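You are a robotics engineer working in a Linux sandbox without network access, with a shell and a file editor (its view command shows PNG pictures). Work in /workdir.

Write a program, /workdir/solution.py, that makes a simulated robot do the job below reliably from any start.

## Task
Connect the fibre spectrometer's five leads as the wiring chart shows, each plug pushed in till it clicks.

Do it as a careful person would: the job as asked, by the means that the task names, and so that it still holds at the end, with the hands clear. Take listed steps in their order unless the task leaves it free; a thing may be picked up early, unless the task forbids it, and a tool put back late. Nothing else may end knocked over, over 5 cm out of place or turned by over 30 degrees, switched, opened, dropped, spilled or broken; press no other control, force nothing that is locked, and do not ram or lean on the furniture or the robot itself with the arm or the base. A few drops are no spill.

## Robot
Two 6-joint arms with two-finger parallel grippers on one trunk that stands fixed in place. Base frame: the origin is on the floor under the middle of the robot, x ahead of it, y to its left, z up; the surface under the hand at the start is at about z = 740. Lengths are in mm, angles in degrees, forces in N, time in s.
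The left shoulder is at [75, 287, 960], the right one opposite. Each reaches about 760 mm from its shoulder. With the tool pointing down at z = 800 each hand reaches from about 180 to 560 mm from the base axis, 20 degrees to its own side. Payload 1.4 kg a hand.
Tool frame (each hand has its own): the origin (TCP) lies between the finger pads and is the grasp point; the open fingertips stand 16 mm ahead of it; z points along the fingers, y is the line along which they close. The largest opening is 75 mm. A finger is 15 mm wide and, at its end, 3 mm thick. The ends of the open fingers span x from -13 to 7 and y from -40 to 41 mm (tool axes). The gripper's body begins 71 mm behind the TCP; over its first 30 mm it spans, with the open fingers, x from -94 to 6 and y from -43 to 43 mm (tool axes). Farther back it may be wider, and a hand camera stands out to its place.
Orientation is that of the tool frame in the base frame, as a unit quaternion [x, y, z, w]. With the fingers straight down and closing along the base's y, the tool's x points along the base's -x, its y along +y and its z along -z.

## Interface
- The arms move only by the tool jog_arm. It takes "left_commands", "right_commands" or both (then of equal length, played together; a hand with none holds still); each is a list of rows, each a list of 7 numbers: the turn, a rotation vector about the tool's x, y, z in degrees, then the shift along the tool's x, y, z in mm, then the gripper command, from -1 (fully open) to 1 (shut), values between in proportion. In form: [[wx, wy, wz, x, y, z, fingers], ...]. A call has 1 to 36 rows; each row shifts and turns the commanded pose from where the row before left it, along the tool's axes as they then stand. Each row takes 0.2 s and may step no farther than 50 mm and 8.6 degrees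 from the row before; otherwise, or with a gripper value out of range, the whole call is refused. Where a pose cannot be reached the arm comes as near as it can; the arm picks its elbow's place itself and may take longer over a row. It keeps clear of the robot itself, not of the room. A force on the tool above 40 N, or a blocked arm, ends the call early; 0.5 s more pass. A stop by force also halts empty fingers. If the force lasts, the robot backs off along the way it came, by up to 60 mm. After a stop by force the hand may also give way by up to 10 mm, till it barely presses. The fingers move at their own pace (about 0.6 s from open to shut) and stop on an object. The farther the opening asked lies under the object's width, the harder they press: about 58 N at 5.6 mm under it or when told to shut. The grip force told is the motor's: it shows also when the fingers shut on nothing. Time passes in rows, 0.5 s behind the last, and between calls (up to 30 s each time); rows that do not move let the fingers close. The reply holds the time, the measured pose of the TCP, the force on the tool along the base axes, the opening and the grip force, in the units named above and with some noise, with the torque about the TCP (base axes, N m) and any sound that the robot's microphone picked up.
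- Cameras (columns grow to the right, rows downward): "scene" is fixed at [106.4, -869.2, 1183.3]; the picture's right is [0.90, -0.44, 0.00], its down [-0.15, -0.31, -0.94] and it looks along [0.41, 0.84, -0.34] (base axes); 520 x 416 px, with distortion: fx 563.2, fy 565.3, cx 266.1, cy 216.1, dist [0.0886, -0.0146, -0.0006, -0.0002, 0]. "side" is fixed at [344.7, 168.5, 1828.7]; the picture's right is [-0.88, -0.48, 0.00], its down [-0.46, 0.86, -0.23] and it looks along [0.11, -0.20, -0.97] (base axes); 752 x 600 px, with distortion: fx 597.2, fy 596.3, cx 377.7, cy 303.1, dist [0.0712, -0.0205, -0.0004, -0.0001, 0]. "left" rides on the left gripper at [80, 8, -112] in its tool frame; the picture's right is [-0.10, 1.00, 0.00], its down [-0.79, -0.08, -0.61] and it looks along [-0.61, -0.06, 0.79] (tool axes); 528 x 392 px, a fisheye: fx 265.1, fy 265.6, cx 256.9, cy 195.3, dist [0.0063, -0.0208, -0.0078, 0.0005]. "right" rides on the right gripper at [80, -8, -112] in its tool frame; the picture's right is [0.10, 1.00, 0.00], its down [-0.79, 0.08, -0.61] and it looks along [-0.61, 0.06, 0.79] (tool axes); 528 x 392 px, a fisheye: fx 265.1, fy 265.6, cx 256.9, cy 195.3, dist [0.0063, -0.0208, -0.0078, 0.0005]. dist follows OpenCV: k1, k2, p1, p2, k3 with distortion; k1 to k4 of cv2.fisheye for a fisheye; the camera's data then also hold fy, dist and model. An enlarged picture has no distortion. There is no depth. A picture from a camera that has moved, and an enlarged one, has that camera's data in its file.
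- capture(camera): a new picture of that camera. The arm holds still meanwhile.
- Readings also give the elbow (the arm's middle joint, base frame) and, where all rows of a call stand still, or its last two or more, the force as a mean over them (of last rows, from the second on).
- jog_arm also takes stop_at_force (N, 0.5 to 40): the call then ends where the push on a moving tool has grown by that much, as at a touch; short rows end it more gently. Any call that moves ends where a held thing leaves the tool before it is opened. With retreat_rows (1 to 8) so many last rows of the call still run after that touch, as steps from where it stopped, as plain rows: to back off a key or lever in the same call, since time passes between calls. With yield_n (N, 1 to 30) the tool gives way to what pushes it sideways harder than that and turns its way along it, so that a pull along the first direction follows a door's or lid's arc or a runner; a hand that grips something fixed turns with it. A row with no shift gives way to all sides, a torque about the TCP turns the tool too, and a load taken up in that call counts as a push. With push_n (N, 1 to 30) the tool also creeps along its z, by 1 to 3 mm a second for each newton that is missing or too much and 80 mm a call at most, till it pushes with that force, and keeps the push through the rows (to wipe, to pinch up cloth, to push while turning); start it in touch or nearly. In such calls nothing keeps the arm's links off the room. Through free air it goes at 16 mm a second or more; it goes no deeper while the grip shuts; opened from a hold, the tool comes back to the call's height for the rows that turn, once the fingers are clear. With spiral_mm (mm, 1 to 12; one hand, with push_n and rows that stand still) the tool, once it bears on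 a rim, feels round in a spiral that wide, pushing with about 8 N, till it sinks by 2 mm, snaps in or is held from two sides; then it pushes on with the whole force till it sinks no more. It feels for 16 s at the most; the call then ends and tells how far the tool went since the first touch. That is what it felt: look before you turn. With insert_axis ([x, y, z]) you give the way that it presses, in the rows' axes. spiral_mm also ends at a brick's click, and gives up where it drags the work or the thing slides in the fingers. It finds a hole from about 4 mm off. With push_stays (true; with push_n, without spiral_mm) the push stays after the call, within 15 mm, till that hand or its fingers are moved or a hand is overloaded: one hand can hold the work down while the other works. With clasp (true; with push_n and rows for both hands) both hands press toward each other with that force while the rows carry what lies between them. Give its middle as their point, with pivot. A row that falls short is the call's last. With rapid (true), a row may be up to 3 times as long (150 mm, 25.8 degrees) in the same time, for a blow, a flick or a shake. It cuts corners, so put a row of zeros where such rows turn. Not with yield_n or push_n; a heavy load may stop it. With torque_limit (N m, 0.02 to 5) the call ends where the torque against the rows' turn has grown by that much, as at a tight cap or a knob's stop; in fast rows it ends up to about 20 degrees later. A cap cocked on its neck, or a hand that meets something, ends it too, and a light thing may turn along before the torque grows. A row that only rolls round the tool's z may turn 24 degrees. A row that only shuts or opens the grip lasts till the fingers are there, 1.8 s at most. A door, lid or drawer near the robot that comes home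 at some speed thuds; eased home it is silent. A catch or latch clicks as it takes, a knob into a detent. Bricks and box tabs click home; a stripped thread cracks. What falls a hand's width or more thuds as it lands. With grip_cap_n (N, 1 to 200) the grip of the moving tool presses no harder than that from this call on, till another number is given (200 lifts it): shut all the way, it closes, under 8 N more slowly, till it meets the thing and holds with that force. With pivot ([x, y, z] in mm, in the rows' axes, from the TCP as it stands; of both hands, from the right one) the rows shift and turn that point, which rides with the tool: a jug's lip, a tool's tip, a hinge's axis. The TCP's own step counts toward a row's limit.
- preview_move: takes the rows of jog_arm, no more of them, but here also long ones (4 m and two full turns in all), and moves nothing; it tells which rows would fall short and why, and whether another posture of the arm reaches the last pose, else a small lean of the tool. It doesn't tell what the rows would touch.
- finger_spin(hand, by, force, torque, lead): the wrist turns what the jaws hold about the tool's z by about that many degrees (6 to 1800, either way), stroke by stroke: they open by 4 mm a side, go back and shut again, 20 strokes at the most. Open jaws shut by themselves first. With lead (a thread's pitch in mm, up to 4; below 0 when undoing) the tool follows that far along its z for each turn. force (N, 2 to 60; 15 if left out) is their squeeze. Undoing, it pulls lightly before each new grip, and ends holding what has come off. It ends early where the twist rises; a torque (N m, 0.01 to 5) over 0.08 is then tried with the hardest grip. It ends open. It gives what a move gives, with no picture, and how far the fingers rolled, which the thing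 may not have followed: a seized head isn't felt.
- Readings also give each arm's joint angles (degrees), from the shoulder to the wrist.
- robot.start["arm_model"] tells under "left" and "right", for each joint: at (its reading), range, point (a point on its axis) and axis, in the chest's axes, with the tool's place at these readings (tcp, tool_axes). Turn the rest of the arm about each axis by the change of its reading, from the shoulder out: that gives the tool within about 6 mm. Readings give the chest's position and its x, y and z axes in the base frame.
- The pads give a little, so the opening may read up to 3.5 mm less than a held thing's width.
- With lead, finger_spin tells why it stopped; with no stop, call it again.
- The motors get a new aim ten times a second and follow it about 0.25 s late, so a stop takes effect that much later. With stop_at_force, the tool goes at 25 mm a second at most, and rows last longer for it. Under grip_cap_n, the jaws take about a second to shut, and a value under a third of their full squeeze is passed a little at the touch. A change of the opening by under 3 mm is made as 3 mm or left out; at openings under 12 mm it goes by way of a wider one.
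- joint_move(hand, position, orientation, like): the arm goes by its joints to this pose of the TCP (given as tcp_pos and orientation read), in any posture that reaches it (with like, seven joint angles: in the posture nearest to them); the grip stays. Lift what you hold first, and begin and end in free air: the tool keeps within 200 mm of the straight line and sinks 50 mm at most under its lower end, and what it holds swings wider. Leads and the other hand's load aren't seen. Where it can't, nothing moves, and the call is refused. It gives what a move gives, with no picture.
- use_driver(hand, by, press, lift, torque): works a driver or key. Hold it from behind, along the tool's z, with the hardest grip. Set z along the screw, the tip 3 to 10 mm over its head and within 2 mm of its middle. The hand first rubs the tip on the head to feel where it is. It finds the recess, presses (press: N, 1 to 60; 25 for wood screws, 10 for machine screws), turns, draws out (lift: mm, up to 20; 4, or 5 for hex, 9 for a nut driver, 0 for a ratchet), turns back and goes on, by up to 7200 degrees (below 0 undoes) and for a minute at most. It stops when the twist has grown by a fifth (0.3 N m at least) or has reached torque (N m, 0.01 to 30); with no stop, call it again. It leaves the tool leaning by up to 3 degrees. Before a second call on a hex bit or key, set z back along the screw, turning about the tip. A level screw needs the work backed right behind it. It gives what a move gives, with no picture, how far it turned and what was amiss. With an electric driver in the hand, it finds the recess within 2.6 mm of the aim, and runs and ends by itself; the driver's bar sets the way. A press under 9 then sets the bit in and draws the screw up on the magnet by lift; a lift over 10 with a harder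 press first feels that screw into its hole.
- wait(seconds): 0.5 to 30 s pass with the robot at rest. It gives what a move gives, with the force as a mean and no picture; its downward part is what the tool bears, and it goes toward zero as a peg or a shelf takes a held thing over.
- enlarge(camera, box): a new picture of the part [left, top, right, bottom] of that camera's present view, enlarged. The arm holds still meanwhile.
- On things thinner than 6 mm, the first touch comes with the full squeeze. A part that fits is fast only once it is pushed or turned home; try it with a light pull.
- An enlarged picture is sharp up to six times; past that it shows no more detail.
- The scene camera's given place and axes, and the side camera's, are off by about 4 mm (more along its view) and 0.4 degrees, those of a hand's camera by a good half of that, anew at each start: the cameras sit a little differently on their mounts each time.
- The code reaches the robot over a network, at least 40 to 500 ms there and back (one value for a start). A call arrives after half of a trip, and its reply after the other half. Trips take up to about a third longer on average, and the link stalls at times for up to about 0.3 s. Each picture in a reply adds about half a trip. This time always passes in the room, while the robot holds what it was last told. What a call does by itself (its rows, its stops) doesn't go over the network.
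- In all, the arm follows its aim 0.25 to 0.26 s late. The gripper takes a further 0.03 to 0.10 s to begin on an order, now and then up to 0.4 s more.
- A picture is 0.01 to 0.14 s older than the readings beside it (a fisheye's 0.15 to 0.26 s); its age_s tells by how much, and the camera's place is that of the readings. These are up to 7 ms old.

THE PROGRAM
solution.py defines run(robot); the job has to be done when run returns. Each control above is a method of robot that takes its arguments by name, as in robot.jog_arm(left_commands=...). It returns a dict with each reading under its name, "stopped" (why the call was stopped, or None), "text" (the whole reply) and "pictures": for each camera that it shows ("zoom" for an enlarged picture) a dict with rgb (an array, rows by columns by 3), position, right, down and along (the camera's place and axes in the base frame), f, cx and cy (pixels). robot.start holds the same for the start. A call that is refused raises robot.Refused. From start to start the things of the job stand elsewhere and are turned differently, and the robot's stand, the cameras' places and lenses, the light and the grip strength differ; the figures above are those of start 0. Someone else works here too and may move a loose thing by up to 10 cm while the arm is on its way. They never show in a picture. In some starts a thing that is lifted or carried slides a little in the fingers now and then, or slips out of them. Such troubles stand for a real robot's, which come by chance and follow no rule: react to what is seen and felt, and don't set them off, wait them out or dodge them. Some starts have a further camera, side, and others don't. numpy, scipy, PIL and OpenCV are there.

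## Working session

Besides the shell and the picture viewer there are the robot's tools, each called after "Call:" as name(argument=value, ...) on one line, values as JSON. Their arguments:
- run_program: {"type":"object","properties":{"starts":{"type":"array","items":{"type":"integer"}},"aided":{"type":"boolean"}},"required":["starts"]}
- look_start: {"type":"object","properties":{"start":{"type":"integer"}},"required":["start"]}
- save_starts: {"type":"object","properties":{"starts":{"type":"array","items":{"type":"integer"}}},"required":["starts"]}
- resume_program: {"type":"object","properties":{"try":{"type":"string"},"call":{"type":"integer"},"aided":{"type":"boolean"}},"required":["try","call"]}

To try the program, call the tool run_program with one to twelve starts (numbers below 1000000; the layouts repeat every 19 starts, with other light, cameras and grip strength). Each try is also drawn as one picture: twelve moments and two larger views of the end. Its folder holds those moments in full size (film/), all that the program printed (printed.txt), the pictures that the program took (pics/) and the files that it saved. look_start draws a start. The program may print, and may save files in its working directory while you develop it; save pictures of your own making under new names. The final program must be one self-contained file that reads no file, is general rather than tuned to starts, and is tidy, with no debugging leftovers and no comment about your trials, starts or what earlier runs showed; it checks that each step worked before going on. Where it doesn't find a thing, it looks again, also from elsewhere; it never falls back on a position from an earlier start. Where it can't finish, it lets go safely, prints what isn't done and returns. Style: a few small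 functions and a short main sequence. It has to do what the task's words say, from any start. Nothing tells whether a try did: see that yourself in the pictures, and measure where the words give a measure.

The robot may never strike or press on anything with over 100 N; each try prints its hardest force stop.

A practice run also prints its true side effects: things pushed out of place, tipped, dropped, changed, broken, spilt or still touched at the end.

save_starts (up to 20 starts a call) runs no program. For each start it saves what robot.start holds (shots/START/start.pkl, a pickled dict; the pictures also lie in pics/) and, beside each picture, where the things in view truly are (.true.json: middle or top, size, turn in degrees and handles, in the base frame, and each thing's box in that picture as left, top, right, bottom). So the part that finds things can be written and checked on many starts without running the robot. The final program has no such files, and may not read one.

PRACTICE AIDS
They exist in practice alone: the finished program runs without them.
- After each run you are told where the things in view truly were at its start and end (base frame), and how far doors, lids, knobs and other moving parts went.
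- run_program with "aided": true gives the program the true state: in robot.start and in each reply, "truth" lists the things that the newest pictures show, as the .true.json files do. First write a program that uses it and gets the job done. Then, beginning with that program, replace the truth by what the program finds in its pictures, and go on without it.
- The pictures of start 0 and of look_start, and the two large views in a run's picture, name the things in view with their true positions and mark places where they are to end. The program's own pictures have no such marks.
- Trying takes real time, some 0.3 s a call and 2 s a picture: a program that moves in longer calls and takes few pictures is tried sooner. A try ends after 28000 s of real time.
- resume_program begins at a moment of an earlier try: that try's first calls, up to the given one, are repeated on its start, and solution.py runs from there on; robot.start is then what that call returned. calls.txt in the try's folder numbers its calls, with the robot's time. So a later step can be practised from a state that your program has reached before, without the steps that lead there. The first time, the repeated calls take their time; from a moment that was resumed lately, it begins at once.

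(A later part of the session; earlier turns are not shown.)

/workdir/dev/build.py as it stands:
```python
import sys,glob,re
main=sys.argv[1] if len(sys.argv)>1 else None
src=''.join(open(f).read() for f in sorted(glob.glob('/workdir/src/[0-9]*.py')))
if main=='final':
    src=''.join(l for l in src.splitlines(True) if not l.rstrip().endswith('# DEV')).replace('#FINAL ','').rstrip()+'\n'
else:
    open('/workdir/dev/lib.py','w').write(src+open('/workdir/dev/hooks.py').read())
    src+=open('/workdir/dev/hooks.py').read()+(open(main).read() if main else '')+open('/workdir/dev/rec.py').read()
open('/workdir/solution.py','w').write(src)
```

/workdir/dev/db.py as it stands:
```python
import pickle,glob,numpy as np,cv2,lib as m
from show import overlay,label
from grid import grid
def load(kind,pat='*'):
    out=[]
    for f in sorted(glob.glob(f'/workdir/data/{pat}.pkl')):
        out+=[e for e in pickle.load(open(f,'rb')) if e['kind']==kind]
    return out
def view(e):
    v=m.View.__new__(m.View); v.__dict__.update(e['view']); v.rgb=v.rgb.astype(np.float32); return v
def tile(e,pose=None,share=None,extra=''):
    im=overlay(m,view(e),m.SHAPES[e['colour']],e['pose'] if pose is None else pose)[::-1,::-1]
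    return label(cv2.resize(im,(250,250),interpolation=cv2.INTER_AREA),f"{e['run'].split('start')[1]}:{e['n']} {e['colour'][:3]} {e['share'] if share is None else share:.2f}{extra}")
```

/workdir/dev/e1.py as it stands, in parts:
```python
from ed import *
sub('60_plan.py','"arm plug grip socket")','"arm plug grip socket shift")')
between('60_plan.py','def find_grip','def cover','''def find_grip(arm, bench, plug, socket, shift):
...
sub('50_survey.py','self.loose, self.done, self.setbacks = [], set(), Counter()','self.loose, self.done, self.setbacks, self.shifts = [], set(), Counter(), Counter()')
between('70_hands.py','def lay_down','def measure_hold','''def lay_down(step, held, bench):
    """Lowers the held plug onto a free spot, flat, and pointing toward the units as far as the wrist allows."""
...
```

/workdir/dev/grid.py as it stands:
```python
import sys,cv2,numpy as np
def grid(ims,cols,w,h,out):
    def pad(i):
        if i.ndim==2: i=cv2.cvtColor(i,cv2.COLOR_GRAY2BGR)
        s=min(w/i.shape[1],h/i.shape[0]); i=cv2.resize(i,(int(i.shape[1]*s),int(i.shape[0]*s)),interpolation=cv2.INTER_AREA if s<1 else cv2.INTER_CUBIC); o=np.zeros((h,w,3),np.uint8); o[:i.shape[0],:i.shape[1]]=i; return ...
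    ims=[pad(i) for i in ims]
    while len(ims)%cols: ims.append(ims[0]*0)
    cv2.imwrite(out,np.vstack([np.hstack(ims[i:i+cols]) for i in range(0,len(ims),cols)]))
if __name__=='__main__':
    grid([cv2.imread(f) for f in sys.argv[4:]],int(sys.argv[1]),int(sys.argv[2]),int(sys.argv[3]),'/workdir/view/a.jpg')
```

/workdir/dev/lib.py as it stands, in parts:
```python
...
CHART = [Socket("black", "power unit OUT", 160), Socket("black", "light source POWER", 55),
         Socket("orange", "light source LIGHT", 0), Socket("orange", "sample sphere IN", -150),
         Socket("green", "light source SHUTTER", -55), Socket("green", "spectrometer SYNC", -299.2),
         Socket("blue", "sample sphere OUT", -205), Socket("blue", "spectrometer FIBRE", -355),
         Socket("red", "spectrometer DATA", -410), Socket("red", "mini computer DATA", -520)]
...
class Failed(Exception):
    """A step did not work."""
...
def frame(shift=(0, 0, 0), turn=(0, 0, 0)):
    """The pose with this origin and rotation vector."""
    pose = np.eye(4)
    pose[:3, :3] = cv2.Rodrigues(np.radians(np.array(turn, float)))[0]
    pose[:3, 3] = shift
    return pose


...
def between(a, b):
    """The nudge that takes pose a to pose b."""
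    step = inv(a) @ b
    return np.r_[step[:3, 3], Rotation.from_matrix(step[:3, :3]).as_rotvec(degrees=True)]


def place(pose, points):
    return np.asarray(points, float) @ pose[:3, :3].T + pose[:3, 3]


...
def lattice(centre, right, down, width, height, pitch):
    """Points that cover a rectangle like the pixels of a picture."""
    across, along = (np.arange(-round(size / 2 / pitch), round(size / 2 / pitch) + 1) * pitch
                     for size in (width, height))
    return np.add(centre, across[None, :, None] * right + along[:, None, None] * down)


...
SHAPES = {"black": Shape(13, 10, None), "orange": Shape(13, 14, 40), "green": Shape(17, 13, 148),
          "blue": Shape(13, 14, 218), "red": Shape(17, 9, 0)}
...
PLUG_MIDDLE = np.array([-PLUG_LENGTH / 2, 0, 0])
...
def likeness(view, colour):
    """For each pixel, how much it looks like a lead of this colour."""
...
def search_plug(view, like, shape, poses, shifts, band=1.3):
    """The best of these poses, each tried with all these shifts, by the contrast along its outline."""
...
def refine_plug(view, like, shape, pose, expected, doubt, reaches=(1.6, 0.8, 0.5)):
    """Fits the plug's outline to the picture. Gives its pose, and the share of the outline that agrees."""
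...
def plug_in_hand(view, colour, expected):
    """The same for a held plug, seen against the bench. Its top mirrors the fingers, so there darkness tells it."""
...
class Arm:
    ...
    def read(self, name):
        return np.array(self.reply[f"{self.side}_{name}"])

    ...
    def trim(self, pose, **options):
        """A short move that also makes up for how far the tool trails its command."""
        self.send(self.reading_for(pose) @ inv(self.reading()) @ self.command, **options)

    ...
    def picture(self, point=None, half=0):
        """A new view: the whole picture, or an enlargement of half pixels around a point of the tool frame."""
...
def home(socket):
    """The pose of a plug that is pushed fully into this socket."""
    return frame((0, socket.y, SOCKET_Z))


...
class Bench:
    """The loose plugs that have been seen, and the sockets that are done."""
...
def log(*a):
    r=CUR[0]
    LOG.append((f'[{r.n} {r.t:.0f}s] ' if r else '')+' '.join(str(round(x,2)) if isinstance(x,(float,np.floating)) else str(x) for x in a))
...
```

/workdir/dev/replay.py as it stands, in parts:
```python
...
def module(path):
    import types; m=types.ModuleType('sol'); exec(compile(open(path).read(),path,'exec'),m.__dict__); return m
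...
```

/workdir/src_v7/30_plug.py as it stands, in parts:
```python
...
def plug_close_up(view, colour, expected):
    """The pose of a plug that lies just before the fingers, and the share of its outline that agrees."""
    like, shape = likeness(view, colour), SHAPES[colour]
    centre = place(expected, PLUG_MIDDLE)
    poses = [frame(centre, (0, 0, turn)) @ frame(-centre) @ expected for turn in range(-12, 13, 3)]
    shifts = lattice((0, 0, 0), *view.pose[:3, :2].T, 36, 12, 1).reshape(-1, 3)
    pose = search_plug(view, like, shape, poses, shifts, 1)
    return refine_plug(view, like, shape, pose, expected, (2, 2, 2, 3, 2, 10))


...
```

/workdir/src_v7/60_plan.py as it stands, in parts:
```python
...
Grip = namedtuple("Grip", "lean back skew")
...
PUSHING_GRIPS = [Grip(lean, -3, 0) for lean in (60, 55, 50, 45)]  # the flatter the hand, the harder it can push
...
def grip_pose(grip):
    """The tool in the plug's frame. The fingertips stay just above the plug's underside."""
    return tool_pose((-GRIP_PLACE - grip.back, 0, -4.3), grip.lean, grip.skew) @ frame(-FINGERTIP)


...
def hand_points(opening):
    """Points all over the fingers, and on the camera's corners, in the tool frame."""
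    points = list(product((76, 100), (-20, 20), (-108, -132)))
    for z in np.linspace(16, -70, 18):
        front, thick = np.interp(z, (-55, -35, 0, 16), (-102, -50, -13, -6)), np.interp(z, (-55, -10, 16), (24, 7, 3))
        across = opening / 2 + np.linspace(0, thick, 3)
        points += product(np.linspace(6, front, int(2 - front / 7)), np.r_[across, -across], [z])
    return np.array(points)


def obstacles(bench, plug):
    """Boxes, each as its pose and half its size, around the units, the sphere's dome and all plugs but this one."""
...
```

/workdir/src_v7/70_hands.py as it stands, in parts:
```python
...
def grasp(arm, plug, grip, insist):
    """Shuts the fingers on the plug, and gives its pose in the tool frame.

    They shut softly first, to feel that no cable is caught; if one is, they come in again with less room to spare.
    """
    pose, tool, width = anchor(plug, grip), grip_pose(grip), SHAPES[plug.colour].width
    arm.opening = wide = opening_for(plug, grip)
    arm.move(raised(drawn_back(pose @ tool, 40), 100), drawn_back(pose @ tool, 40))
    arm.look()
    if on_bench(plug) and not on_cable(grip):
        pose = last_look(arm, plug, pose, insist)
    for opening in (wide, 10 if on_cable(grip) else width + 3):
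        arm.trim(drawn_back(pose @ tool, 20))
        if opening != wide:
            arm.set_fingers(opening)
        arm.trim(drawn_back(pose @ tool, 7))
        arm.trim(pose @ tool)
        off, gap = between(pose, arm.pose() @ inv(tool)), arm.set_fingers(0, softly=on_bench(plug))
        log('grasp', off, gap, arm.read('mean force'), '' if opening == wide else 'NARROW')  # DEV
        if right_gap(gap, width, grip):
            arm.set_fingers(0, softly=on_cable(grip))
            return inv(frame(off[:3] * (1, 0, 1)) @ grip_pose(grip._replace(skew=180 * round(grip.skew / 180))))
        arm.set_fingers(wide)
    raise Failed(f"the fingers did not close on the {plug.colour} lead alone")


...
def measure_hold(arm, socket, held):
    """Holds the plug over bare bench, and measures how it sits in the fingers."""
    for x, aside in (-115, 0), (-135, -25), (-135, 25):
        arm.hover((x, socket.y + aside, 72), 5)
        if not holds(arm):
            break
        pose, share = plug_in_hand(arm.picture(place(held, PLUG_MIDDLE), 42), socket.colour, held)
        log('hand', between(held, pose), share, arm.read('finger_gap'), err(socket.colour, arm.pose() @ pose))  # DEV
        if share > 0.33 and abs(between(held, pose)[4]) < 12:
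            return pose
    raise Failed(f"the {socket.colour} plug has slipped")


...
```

View /workdir/view/a.jpg

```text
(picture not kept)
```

```bash
cd /workdir/dev; cat > cu2.py <<'E'
from db import *
from lib import *
import lib
def close(view, colour, expected, dx):
    like, shape = likeness(view, colour), SHAPES[colour]
    centre = place(expected, PLUG_MIDDLE)
    poses = [frame(centre, (0, 0, turn)) @ frame(-centre) @ expected for turn in range(-12, 13, 3)]
    shifts = lattice((0, 0, 0), *view.pose[:3, :2].T, 36, 12, 1).reshape(-1, 3)
    pose = search_plug(view, like, shape, poses, shifts, 1)
    return refine_plug(view, like, shape, pose, expected, (dx, 2, 2, 3, 2, 10))
C=[e for e in load('plug_close_up','0*') if e['colour']=='black']
for dx in (2,0.5,0.3,0.2,0.1):
    R=np.array([[*between(e['arg'],(r:=close(view(e),'black',e['arg'],dx))[0]),r[1]] for e in C])
    print(dx,'x',np.percentile(R[:,0],(0,10,50,100)),'z',np.percentile(R[:,2],(0,10,50,90,100)),'share',np.percentile(R[:,6],(0,5,10,50)))
E
cat > cu3.py <<'E'
from db import *
from lib import *
H=load('plug_in_hand','0*'); print(len(H))
for e in H:
    if e['share']>.6: continue
    R=[plug_in_hand(view(e),e['colour'],e['arg']@frame((k,0,0))) for k in (0,5,10,-5)]; b=max(range(4),key=lambda i:R[i][1]+.1*(i==0))
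    if b or e['share']<.5: print(e['run'][-3:],e['n'],e['colour'],b,' | '.join('%.1f %.1f %.0f %.2f'%(*between(e['arg'],p)[[0,2,4]],s) for p,s in R))
E
(OMP_NUM_THREADS=1 python3 cu2.py > /tmp/a.log 2>&1 & OMP_NUM_THREADS=1 python3 cu3.py > /tmp/b.log 2>&1; wait); cat /tmp/a.log; head -50 /tmp/b.log
```

```text
2 x [-8.07 -0.31  1.35  2.66] z [-2.23 -0.53  0.6   1.59  2.74] share [0.53 0.65 0.8  0.92]
0.5 x [-1.34 -0.04  0.61  1.73] z [-1.85 -0.09  0.81  1.42  1.66] share [0.53 0.64 0.69 0.91]
0.3 x [-0.48 -0.01  0.33  1.15] z [-1.82  0.01  0.82  1.47  1.68] share [0.53 0.65 0.71 0.91]
0.2 x [-0.18 -0.    0.16  0.64] z [-1.69  0.16  0.86  1.51  1.69] share [0.52 0.63 0.7  0.91]
0.1 x [-0.04 -0.    0.04  0.18] z [-1.65  0.15  0.85  1.54  1.71] share [0.44 0.61 0.69 0.9 ]
212
t32 598 orange 0 0.8 0.5 3 0.27 | 7.0 -0.2 -1 0.29 | 9.3 -0.6 -1 0.19 | -2.5 -7.4 11 0.31
t32 601 orange 0 1.4 0.1 -1 0.48 | 6.4 -0.6 -3 0.43 | 10.3 -1.2 -5 0.36 | -2.9 0.7 0 0.47
t38 703 red 0 3.6 8.4 -28 0.46 | 7.5 -0.7 -5 0.39 | 8.8 -2.4 -2 0.43 | 1.7 8.5 -26 0.35
t39 593 green 2 0.2 -2.2 17 0.30 | 6.6 5.2 -6 0.39 | 13.7 4.4 -8 0.55 | -4.9 2.7 7 0.17
t39 595 green 2 -0.1 -2.1 16 0.20 | 6.6 5.2 -6 0.39 | 11.8 4.6 -8 0.44 | -5.1 2.9 7 0.15
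t39 597 green 2 -0.6 -2.0 17 0.20 | 7.4 5.1 -6 0.43 | 13.7 4.4 -9 0.56 | -4.8 6.5 -1 0.37
t41 841 green 0 2.2 -0.8 22 0.42 | 5.4 -1.4 20 0.43 | 9.6 -2.3 17 0.33 | -3.1 9.3 -25 0.20
t41 843 green 0 1.6 -0.7 23 0.46 | 5.1 -1.3 19 0.46 | 8.9 -2.1 18 0.43 | -3.1 1.2 7 0.28
t48 368 green 0 2.0 0.3 1 0.46 | 6.0 -0.3 -1 0.51 | 12.0 -1.1 -3 0.55 | -4.0 1.1 2 0.38
t50 595 black 1 2.3 0.7 8 0.59 | 3.4 0.5 8 0.73 | 8.9 -0.2 8 0.65 | -1.1 1.3 8 0.50
t52 591 black 2 1.6 -0.7 3 0.34 | 6.2 -1.4 2 0.42 | 11.7 -2.2 0 0.58 | -4.8 0.2 5 0.38
t52 594 black 2 1.6 -0.7 3 0.33 | 6.5 -1.4 2 0.38 | 11.7 -2.2 0 0.52 | -4.8 0.2 5 0.39
t52 597 black 2 1.4 -0.7 3 0.34 | 6.5 -1.4 2 0.41 | 11.7 -2.2 0 0.56 | -5.0 0.3 5 0.39
t52 629 blue 2 0.3 3.2 3 0.20 | 5.2 0.8 6 0.38 | 9.3 -3.5 16 0.42 | -4.6 3.6 5 0.21
t52 632 blue 0 1.3 1.3 7 0.35 | 4.9 -2.4 15 0.37 | 9.9 -3.6 16 0.42 | -4.8 3.8 5 0.21
t52 635 blue 0 1.4 1.3 7 0.33 | 5.3 -2.5 15 0.35 | 10.0 -3.7 16 0.39 | -4.6 3.8 5 0.20
t82 515 black 2 -0.7 -0.6 2 0.40 | 7.7 -1.6 -0 0.57 | 10.2 -1.8 -1 0.59 | -4.1 -0.2 3 0.40
t82 518 black 2 -0.3 -0.6 2 0.43 | 7.7 -1.6 -0 0.54 | 10.0 -1.8 -1 0.59 | -4.2 -0.2 3 0.40
t82 543 black 2 -0.3 0.2 -0 0.41 | 8.0 -0.5 -3 0.56 | 10.3 -0.7 -4 0.59 | -4.6 0.5 1 0.45
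t82 546 black 2 -0.3 0.2 -0 0.41 | 7.8 -0.5 -3 0.55 | 10.3 -0.6 -4 0.59 | -4.4 0.5 1 0.43
t82 549 black 2 -0.5 0.2 -0 0.40 | 7.8 -0.5 -3 0.58 | 10.2 -0.6 -4 0.59 | -4.8 0.5 1 0.41
120 548 black 2 -0.0 0.3 3 0.39 | 8.3 -0.8 0 0.55 | 10.8 -1.1 -1 0.60 | -4.5 0.9 4 0.41
128 545 black 2 2.2 -3.4 18 0.42 | 7.9 -0.1 2 0.49 | 12.1 -0.9 4 0.57 | -3.6 2.8 5 0.24
128 548 black 2 2.5 -3.5 18 0.42 | 8.1 -0.1 1 0.45 | 12.4 -0.9 3 0.59 | -4.2 2.0 7 0.22
128 551 black 2 1.0 -3.1 18 0.36 | 7.9 -0.1 2 0.51 | 12.0 -0.8 3 0.55 | -2.9 1.3 7 0.43
128 726 black 3 0.1 0.6 -1 0.56 | 6.4 -0.3 -3 0.48 | 9.8 -0.8 -4 0.45 | -0.8 0.7 -1 0.69
129 888 blue 1 0.4 0.3 2 0.21 | 6.0 -0.4 1 0.34 | 9.5 -0.8 -1 0.33 | -4.1 0.9 4 0.19
129 891 blue 1 0.3 0.1 6 0.19 | 6.4 -0.4 0 0.36 | 9.9 -0.9 -1 0.35 | -4.9 1.1 2 0.17
129 894 blue 1 0.3 0.3 2 0.21 | 6.1 -0.4 1 0.35 | 9.6 -0.8 -1 0.33 | -4.9 -2.6 16 0.19
129 949 blue 2 0.2 0.9 4 0.17 | 7.4 -0.8 2 0.34 | 11.1 -1.6 0 0.43 | -5.4 2.7 -3 0.14
129 952 blue 2 0.7 0.7 4 0.21 | 6.1 -0.5 3 0.35 | 11.4 -1.7 0 0.45 | -4.9 2.1 5 0.20
129 955 blue 2 0.7 0.7 4 0.25 | 7.3 -0.8 2 0.35 | 10.9 -1.6 0 0.45 | -4.8 2.0 5 0.18
148 896 blue 2 0.5 1.1 6 0.19 | 5.9 0.6 1 0.32 | 9.6 0.1 -0 0.35 | -4.6 1.9 3 0.16
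148 899 blue 0 0.1 1.2 6 0.24 | 5.9 0.6 1 0.32 | 9.9 0.1 -0 0.32 | -5.3 2.2 7 0.15
148 902 blue 1 0.2 -0.1 6 0.19 | 6.0 0.6 1 0.33 | 9.9 0.1 -0 0.32 | -4.4 1.9 4 0.19
148 955 blue 1 0.9 -0.2 7 0.29 | 6.9 -1.5 3 0.42 | 9.1 -1.9 2 0.40 | -3.4 1.0 6 0.22
148 958 blue 1 3.7 -0.8 5 0.34 | 7.0 -1.5 3 0.44 | 9.4 -2.0 2 0.41 | -3.5 1.0 6 0.24
```

```bash
cd /workdir/dev; cat > /tmp/e.py <<'E'
import sys; sys.path.insert(0,'/workdir/dev')
def sub(f,a,b):
    p='/workdir/src/'+f; s=open(p).read(); assert s.count(a)==1,(f,a,s.count(a)); open(p,'w').write(s.replace(a,b))
sub('30_plug.py','''    return refine_plug(view, like, shape, pose, expected, (2, 2, 2, 3, 2, 10))''',
'''    along = 0.5 if shape.hue is None else 2  # its shadow makes a black plug look larger, and so nearer
    return refine_plug(view, like, shape, pose, expected, (along, 2, 2, 3, 2, 10))''')
sub('60_plan.py','(-102, -50, -13, -6)','(-102, -55, -13, -6)')
sub('70_hands.py','''        pose, share = plug_in_hand(arm.picture(place(held, PLUG_MIDDLE), 42), socket.colour, held)
''','''        view = arm.picture(place(held, PLUG_MIDDLE), 42)
        fits = [plug_in_hand(view, socket.colour, held @ frame((slid, 0, 0))) for slid in (0, 5, 10, -5)]
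        pose, share = max(fits, key=lambda each: each[1])
        if share < max(fits[0][1] + 0.1, 0.5):
            pose, share = fits[0]
''')
sub('70_hands.py','''"""Holds the plug over bare bench, and measures how it sits in the fingers."""''',
'''"""Holds the plug over bare bench, and measures how it sits in the fingers; it may have slid along in them."""''')
sub('70_hands.py','''        arm.trim(pose @ tool)
        off, gap''','''        arm.trim(pose @ tool)
        if norm(arm.read("mean force")) > 20:
            raise Failed(f"something is in the hand's way at the {plug.colour} plug")
        off, gap''')
E
python3 /tmp/e.py; cd /workdir; python3 dev/build.py; python3 dev/lint.py; cd dev; python3 - <<'E'
from lib import *
from replay import module
old=module('/workdir/dev/final_v7.py')
boxes=obstacles(Bench(),None)
for s in CHART[:1]+CHART[2:6]:
  for hp in (old.hand_points,hand_points):
    row=[]
    for g in [Grip(46,0,0),Grip(46,4,0),Grip(40,0,0),Grip(40,4,0),Grip(34,0,0),Grip(34,4,0)]+PUSHING_GRIPS:
        pts=place(home(s)@grip_pose(g),hp(SHAPES[s.colour].width+8)); row.append(min((abs(place(inv(b),pts))-h).max(1).min() for b,h in boxes))
    print(s.name,np.round(row,1))
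E
wc -l sim.py; grep -n "print" sim.py | cut -c1-200
```

```text
unused []
power unit OUT [ 7.9 11.9  7.1 11.1  5.   9.   7.   6.2  5.4  4.7]
power unit OUT [ 7.9 11.9  7.1 11.1  5.5  7.3  7.   6.2  5.4  4.7]
light source LIGHT [ 7.9 11.9  7.1 10.2  1.   4.2  7.   6.2  5.4  4.7]
light source LIGHT [ 7.9 11.9  4.9  7.8 -1.1  2.9  7.   6.2  5.4  4.7]
sample sphere IN [ 7.9 11.9  7.1 11.1  3.4  6.9  7.   6.2  5.4  4.7]
sample sphere IN [ 7.9 11.9  6.6 10.6  2.8  5.1  7.   6.2  5.4  4.7]
light source SHUTTER [ 7.9 11.9  7.1 10.2  1.   4.2  7.   6.2  5.4  4.7]
light source SHUTTER [ 7.9 11.9  4.9  7.8 -1.1  2.9  7.   6.2  5.4  4.7]
spectrometer SYNC [ 7.9 11.9  7.1 11.1  5.   7.4  7.   6.2  5.4  4.7]
spectrometer SYNC [ 7.9 11.9  7.1 10.6  3.3  7.3  7.   6.2  5.4  4.7]
32 sim.py
32:    print(s,' '.join(out),R.n,round(time.time()-t),flush=True)
```

```bash
cd /workdir/dev; (OMP_NUM_THREADS=1 timeout 560 python3 sim.py 0 1 2 3 4 5 6 7 8 9 > /tmp/a.log 2>&1 & OMP_NUM_THREADS=1 timeout 560 python3 sim.py 10 11 12 13 14 15 16 17 18 > /tmp/b.log 2>&1; wait); cat /tmp/a.log /tmp/b.log | cut -c1-260; cd ..; python3 dev/build.py final; python3 dev/lint.py; awk 'length>120' solution.py; diff dev/final_v7.py solution.py; grep -c "DEV\|log(" solution.py
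```

```text
0 r.Bl(-102,-283)>(-140,-324) r.Rl!0.3(-46,-420)>(-60,-455) r.Rr r.Gr l.Gl r.Bl r.Br r.Rl l.Kl l.Kr l.Ol!0.3 l.Or!0.4 8 16
1 r.Bl(-79,-299)>(-140,-252) r.Gr!0.3(-183,-302)>(-80,-341) l.Or l.Ol l.Kr l.Kl l.Gl r.Bl r.Gr r.Br r.Rl r.Rr 9 7
2 r.Br!0.4(-73,-330)>(-100,-362) l.Ol(-33,91)>(-60,45) r.Gr(-70,-196)>(-80,-147) l.Gl r.Rr[40,0,0] r.Rl r.Br l.Bl l.Gr l.Or l.Ol l.Kr l.Kl 9 9
3 r.Rl(-17,-448)>(-60,-489) r.Bl!0.3(-104,-305)>(-120,-195) r.Gr r.Br l.Bl l.Gl r.Rl r.Rr l.Or[40,0,-10] l.Ol l.Kr l.Kl 26 7
4 r.Rl r.Rr r.Br r.Bl[46,0,20](-12,-250)>(-140,-307) l.Ol l.Or l.Gl r.Gr r.Bl!0.4 l.Kr l.Kl 8 6
5 r.Bl(-32,-311)>(-60,-358) l.Ol!0.5(-67,97)>(-60,148) r.Rr l.Gl l.Or l.Ol l.Kr l.Kl r.Gr r.Bl r.Br!0.4(-34,-408)>(-60,-381) r.Br r.Rl 5 16
6 l.Or(-132,-75)>(-120,-32) l.Gr(-70,-231)>(-60,-265) l.Gl l.Or l.Ol l.Bl r.Br l.Gr r.Rl r.Rr l.Kl[34,0,0] l.Kr[10,0,0]!0.2(-175,115)>(-120,85) l.Kr 180 10
7 l.Gl(-107,-146)>(-140,-180) l.Ol l.Or r.Gr r.Bl l.Gl r.Br[46,8,-10] r.Rl r.Rr l.Kr l.Kl 10 4
8 r.Bl(-71,-287)>(-120,-326) l.Gl r.Gr l.Or!0.2 l.Ol[40,0,0] l.Kr l.Kl r.Bl r.Br r.Rl r.Rr 24 4
9 r.Br(-79,-377)>(-100,-346) l.Or(-71,-52)>(-100,-21) r.Bl(-95,-282)>(-120,-163) r.Rr r.Rl r.Gr l.Bl l.Gl r.Br l.Or l.Ol l.Kr l.Kl 6 9
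10 l.Kr(-39,116)>(-60,85) r.Bl(-37,-267)>(-60,-136) r.Br r.Rl r.Rr r.Gr l.Bl l.Gl[46,4,20] l.Or l.Ol l.Kr l.Kl 2 7
11 r.Rl r.Rr l.Kr l.Kl l.Or l.Ol l.Gl[40,0,-20] r.Bl r.Gr[34,0,0] r.Br 58 1
12 l.Or(-96,-78)>(-140,-34) l.Gl l.Gr(-86,-238)>(-140,-168) l.Bl r.Br l.Gr r.Rl r.Rr l.Or l.Ol l.Kr l.Kl 10 9
13 r.Gr(-69,-176)>(-80,-137) r.Bl r.Br r.Rl r.Rr l.Gl r.Gr l.Or l.Ol l.Kr l.Kl 11 4
14 l.Bl(-59,-241)>(-60,-143) l.Or(-40,-82)>(-120,-36) r.Rl r.Rr r.Br l.Gl r.Gr l.Bl l.Or!0.2 l.Ol l.Kr l.Kl 16 7
15 r.Bl(-29,-240)>(-60,-262) r.Bl(-60,-262)>(-80,-313) r.Br r.Rl r.Rr[40,0,0] l.Kl l.Kr l.Ol l.Gl[40,0,10] r.Gr r.Bl!1.1 r.Or 61 17
16 r.Gr(-163,-310)>(-100,-324) l.Or l.Ol l.Kr[40,0,0] l.Kl l.Gl r.Bl r.Gr r.Br r.Rl r.Rr 14 4
17 r.Bl(-94,-309)>(-120,-337) r.Gr l.Gl r.Bl r.Br r.Rl r.Rr l.Or l.Ol l.Kr l.Kl 6 4
18 l.Or!1.0(-174,-78)>(-140,-34) l.Kr l.Kl r.Rl r.Rr r.Br r.Gr r.Bl l.Gl l.Or l.Ol[40,0,10] 27 4
unused []
440c440,441
<     return refine_plug(view, like, shape, pose, expected, (2, 2, 2, 3, 2, 10))
---
>     along = 0.5 if shape.hue is None else 2  # its shadow makes a black plug look larger, and so nearer
>     return refine_plug(view, like, shape, pose, expected, (along, 2, 2, 3, 2, 10))
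921c922
<         front, thick = np.interp(z, (-55, -35, 0, 16), (-102, -50, -13, -6)), np.interp(z, (-55, -10, 16), (24, 7, 3))
---
>         front, thick = np.interp(z, (-55, -35, 0, 16), (-102, -55, -13, -6)), np.interp(z, (-55, -10, 16), (24, 7, 3))
1123a1125,1126
>         if norm(arm.read("mean force")) > 20:
>             raise Failed(f"something is in the hand's way at the {plug.colour} plug")
1157c1160
<     """Holds the plug over bare bench, and measures how it sits in the fingers."""
---
>     """Holds the plug over bare bench, and measures how it sits in the fingers; it may have slid along in them."""
1162c1165,1169
<         pose, share = plug_in_hand(arm.picture(place(held, PLUG_MIDDLE), 42), socket.colour, held)
---
>         view = arm.picture(place(held, PLUG_MIDDLE), 42)
>         fits = [plug_in_hand(view, socket.colour, held @ frame((slid, 0, 0))) for slid in (0, 5, 10, -5)]
>         pose, share = max(fits, key=lambda each: each[1])
>         if share < max(fits[0][1] + 0.1, 0.5):
>             pose, share = fits[0]
2
```

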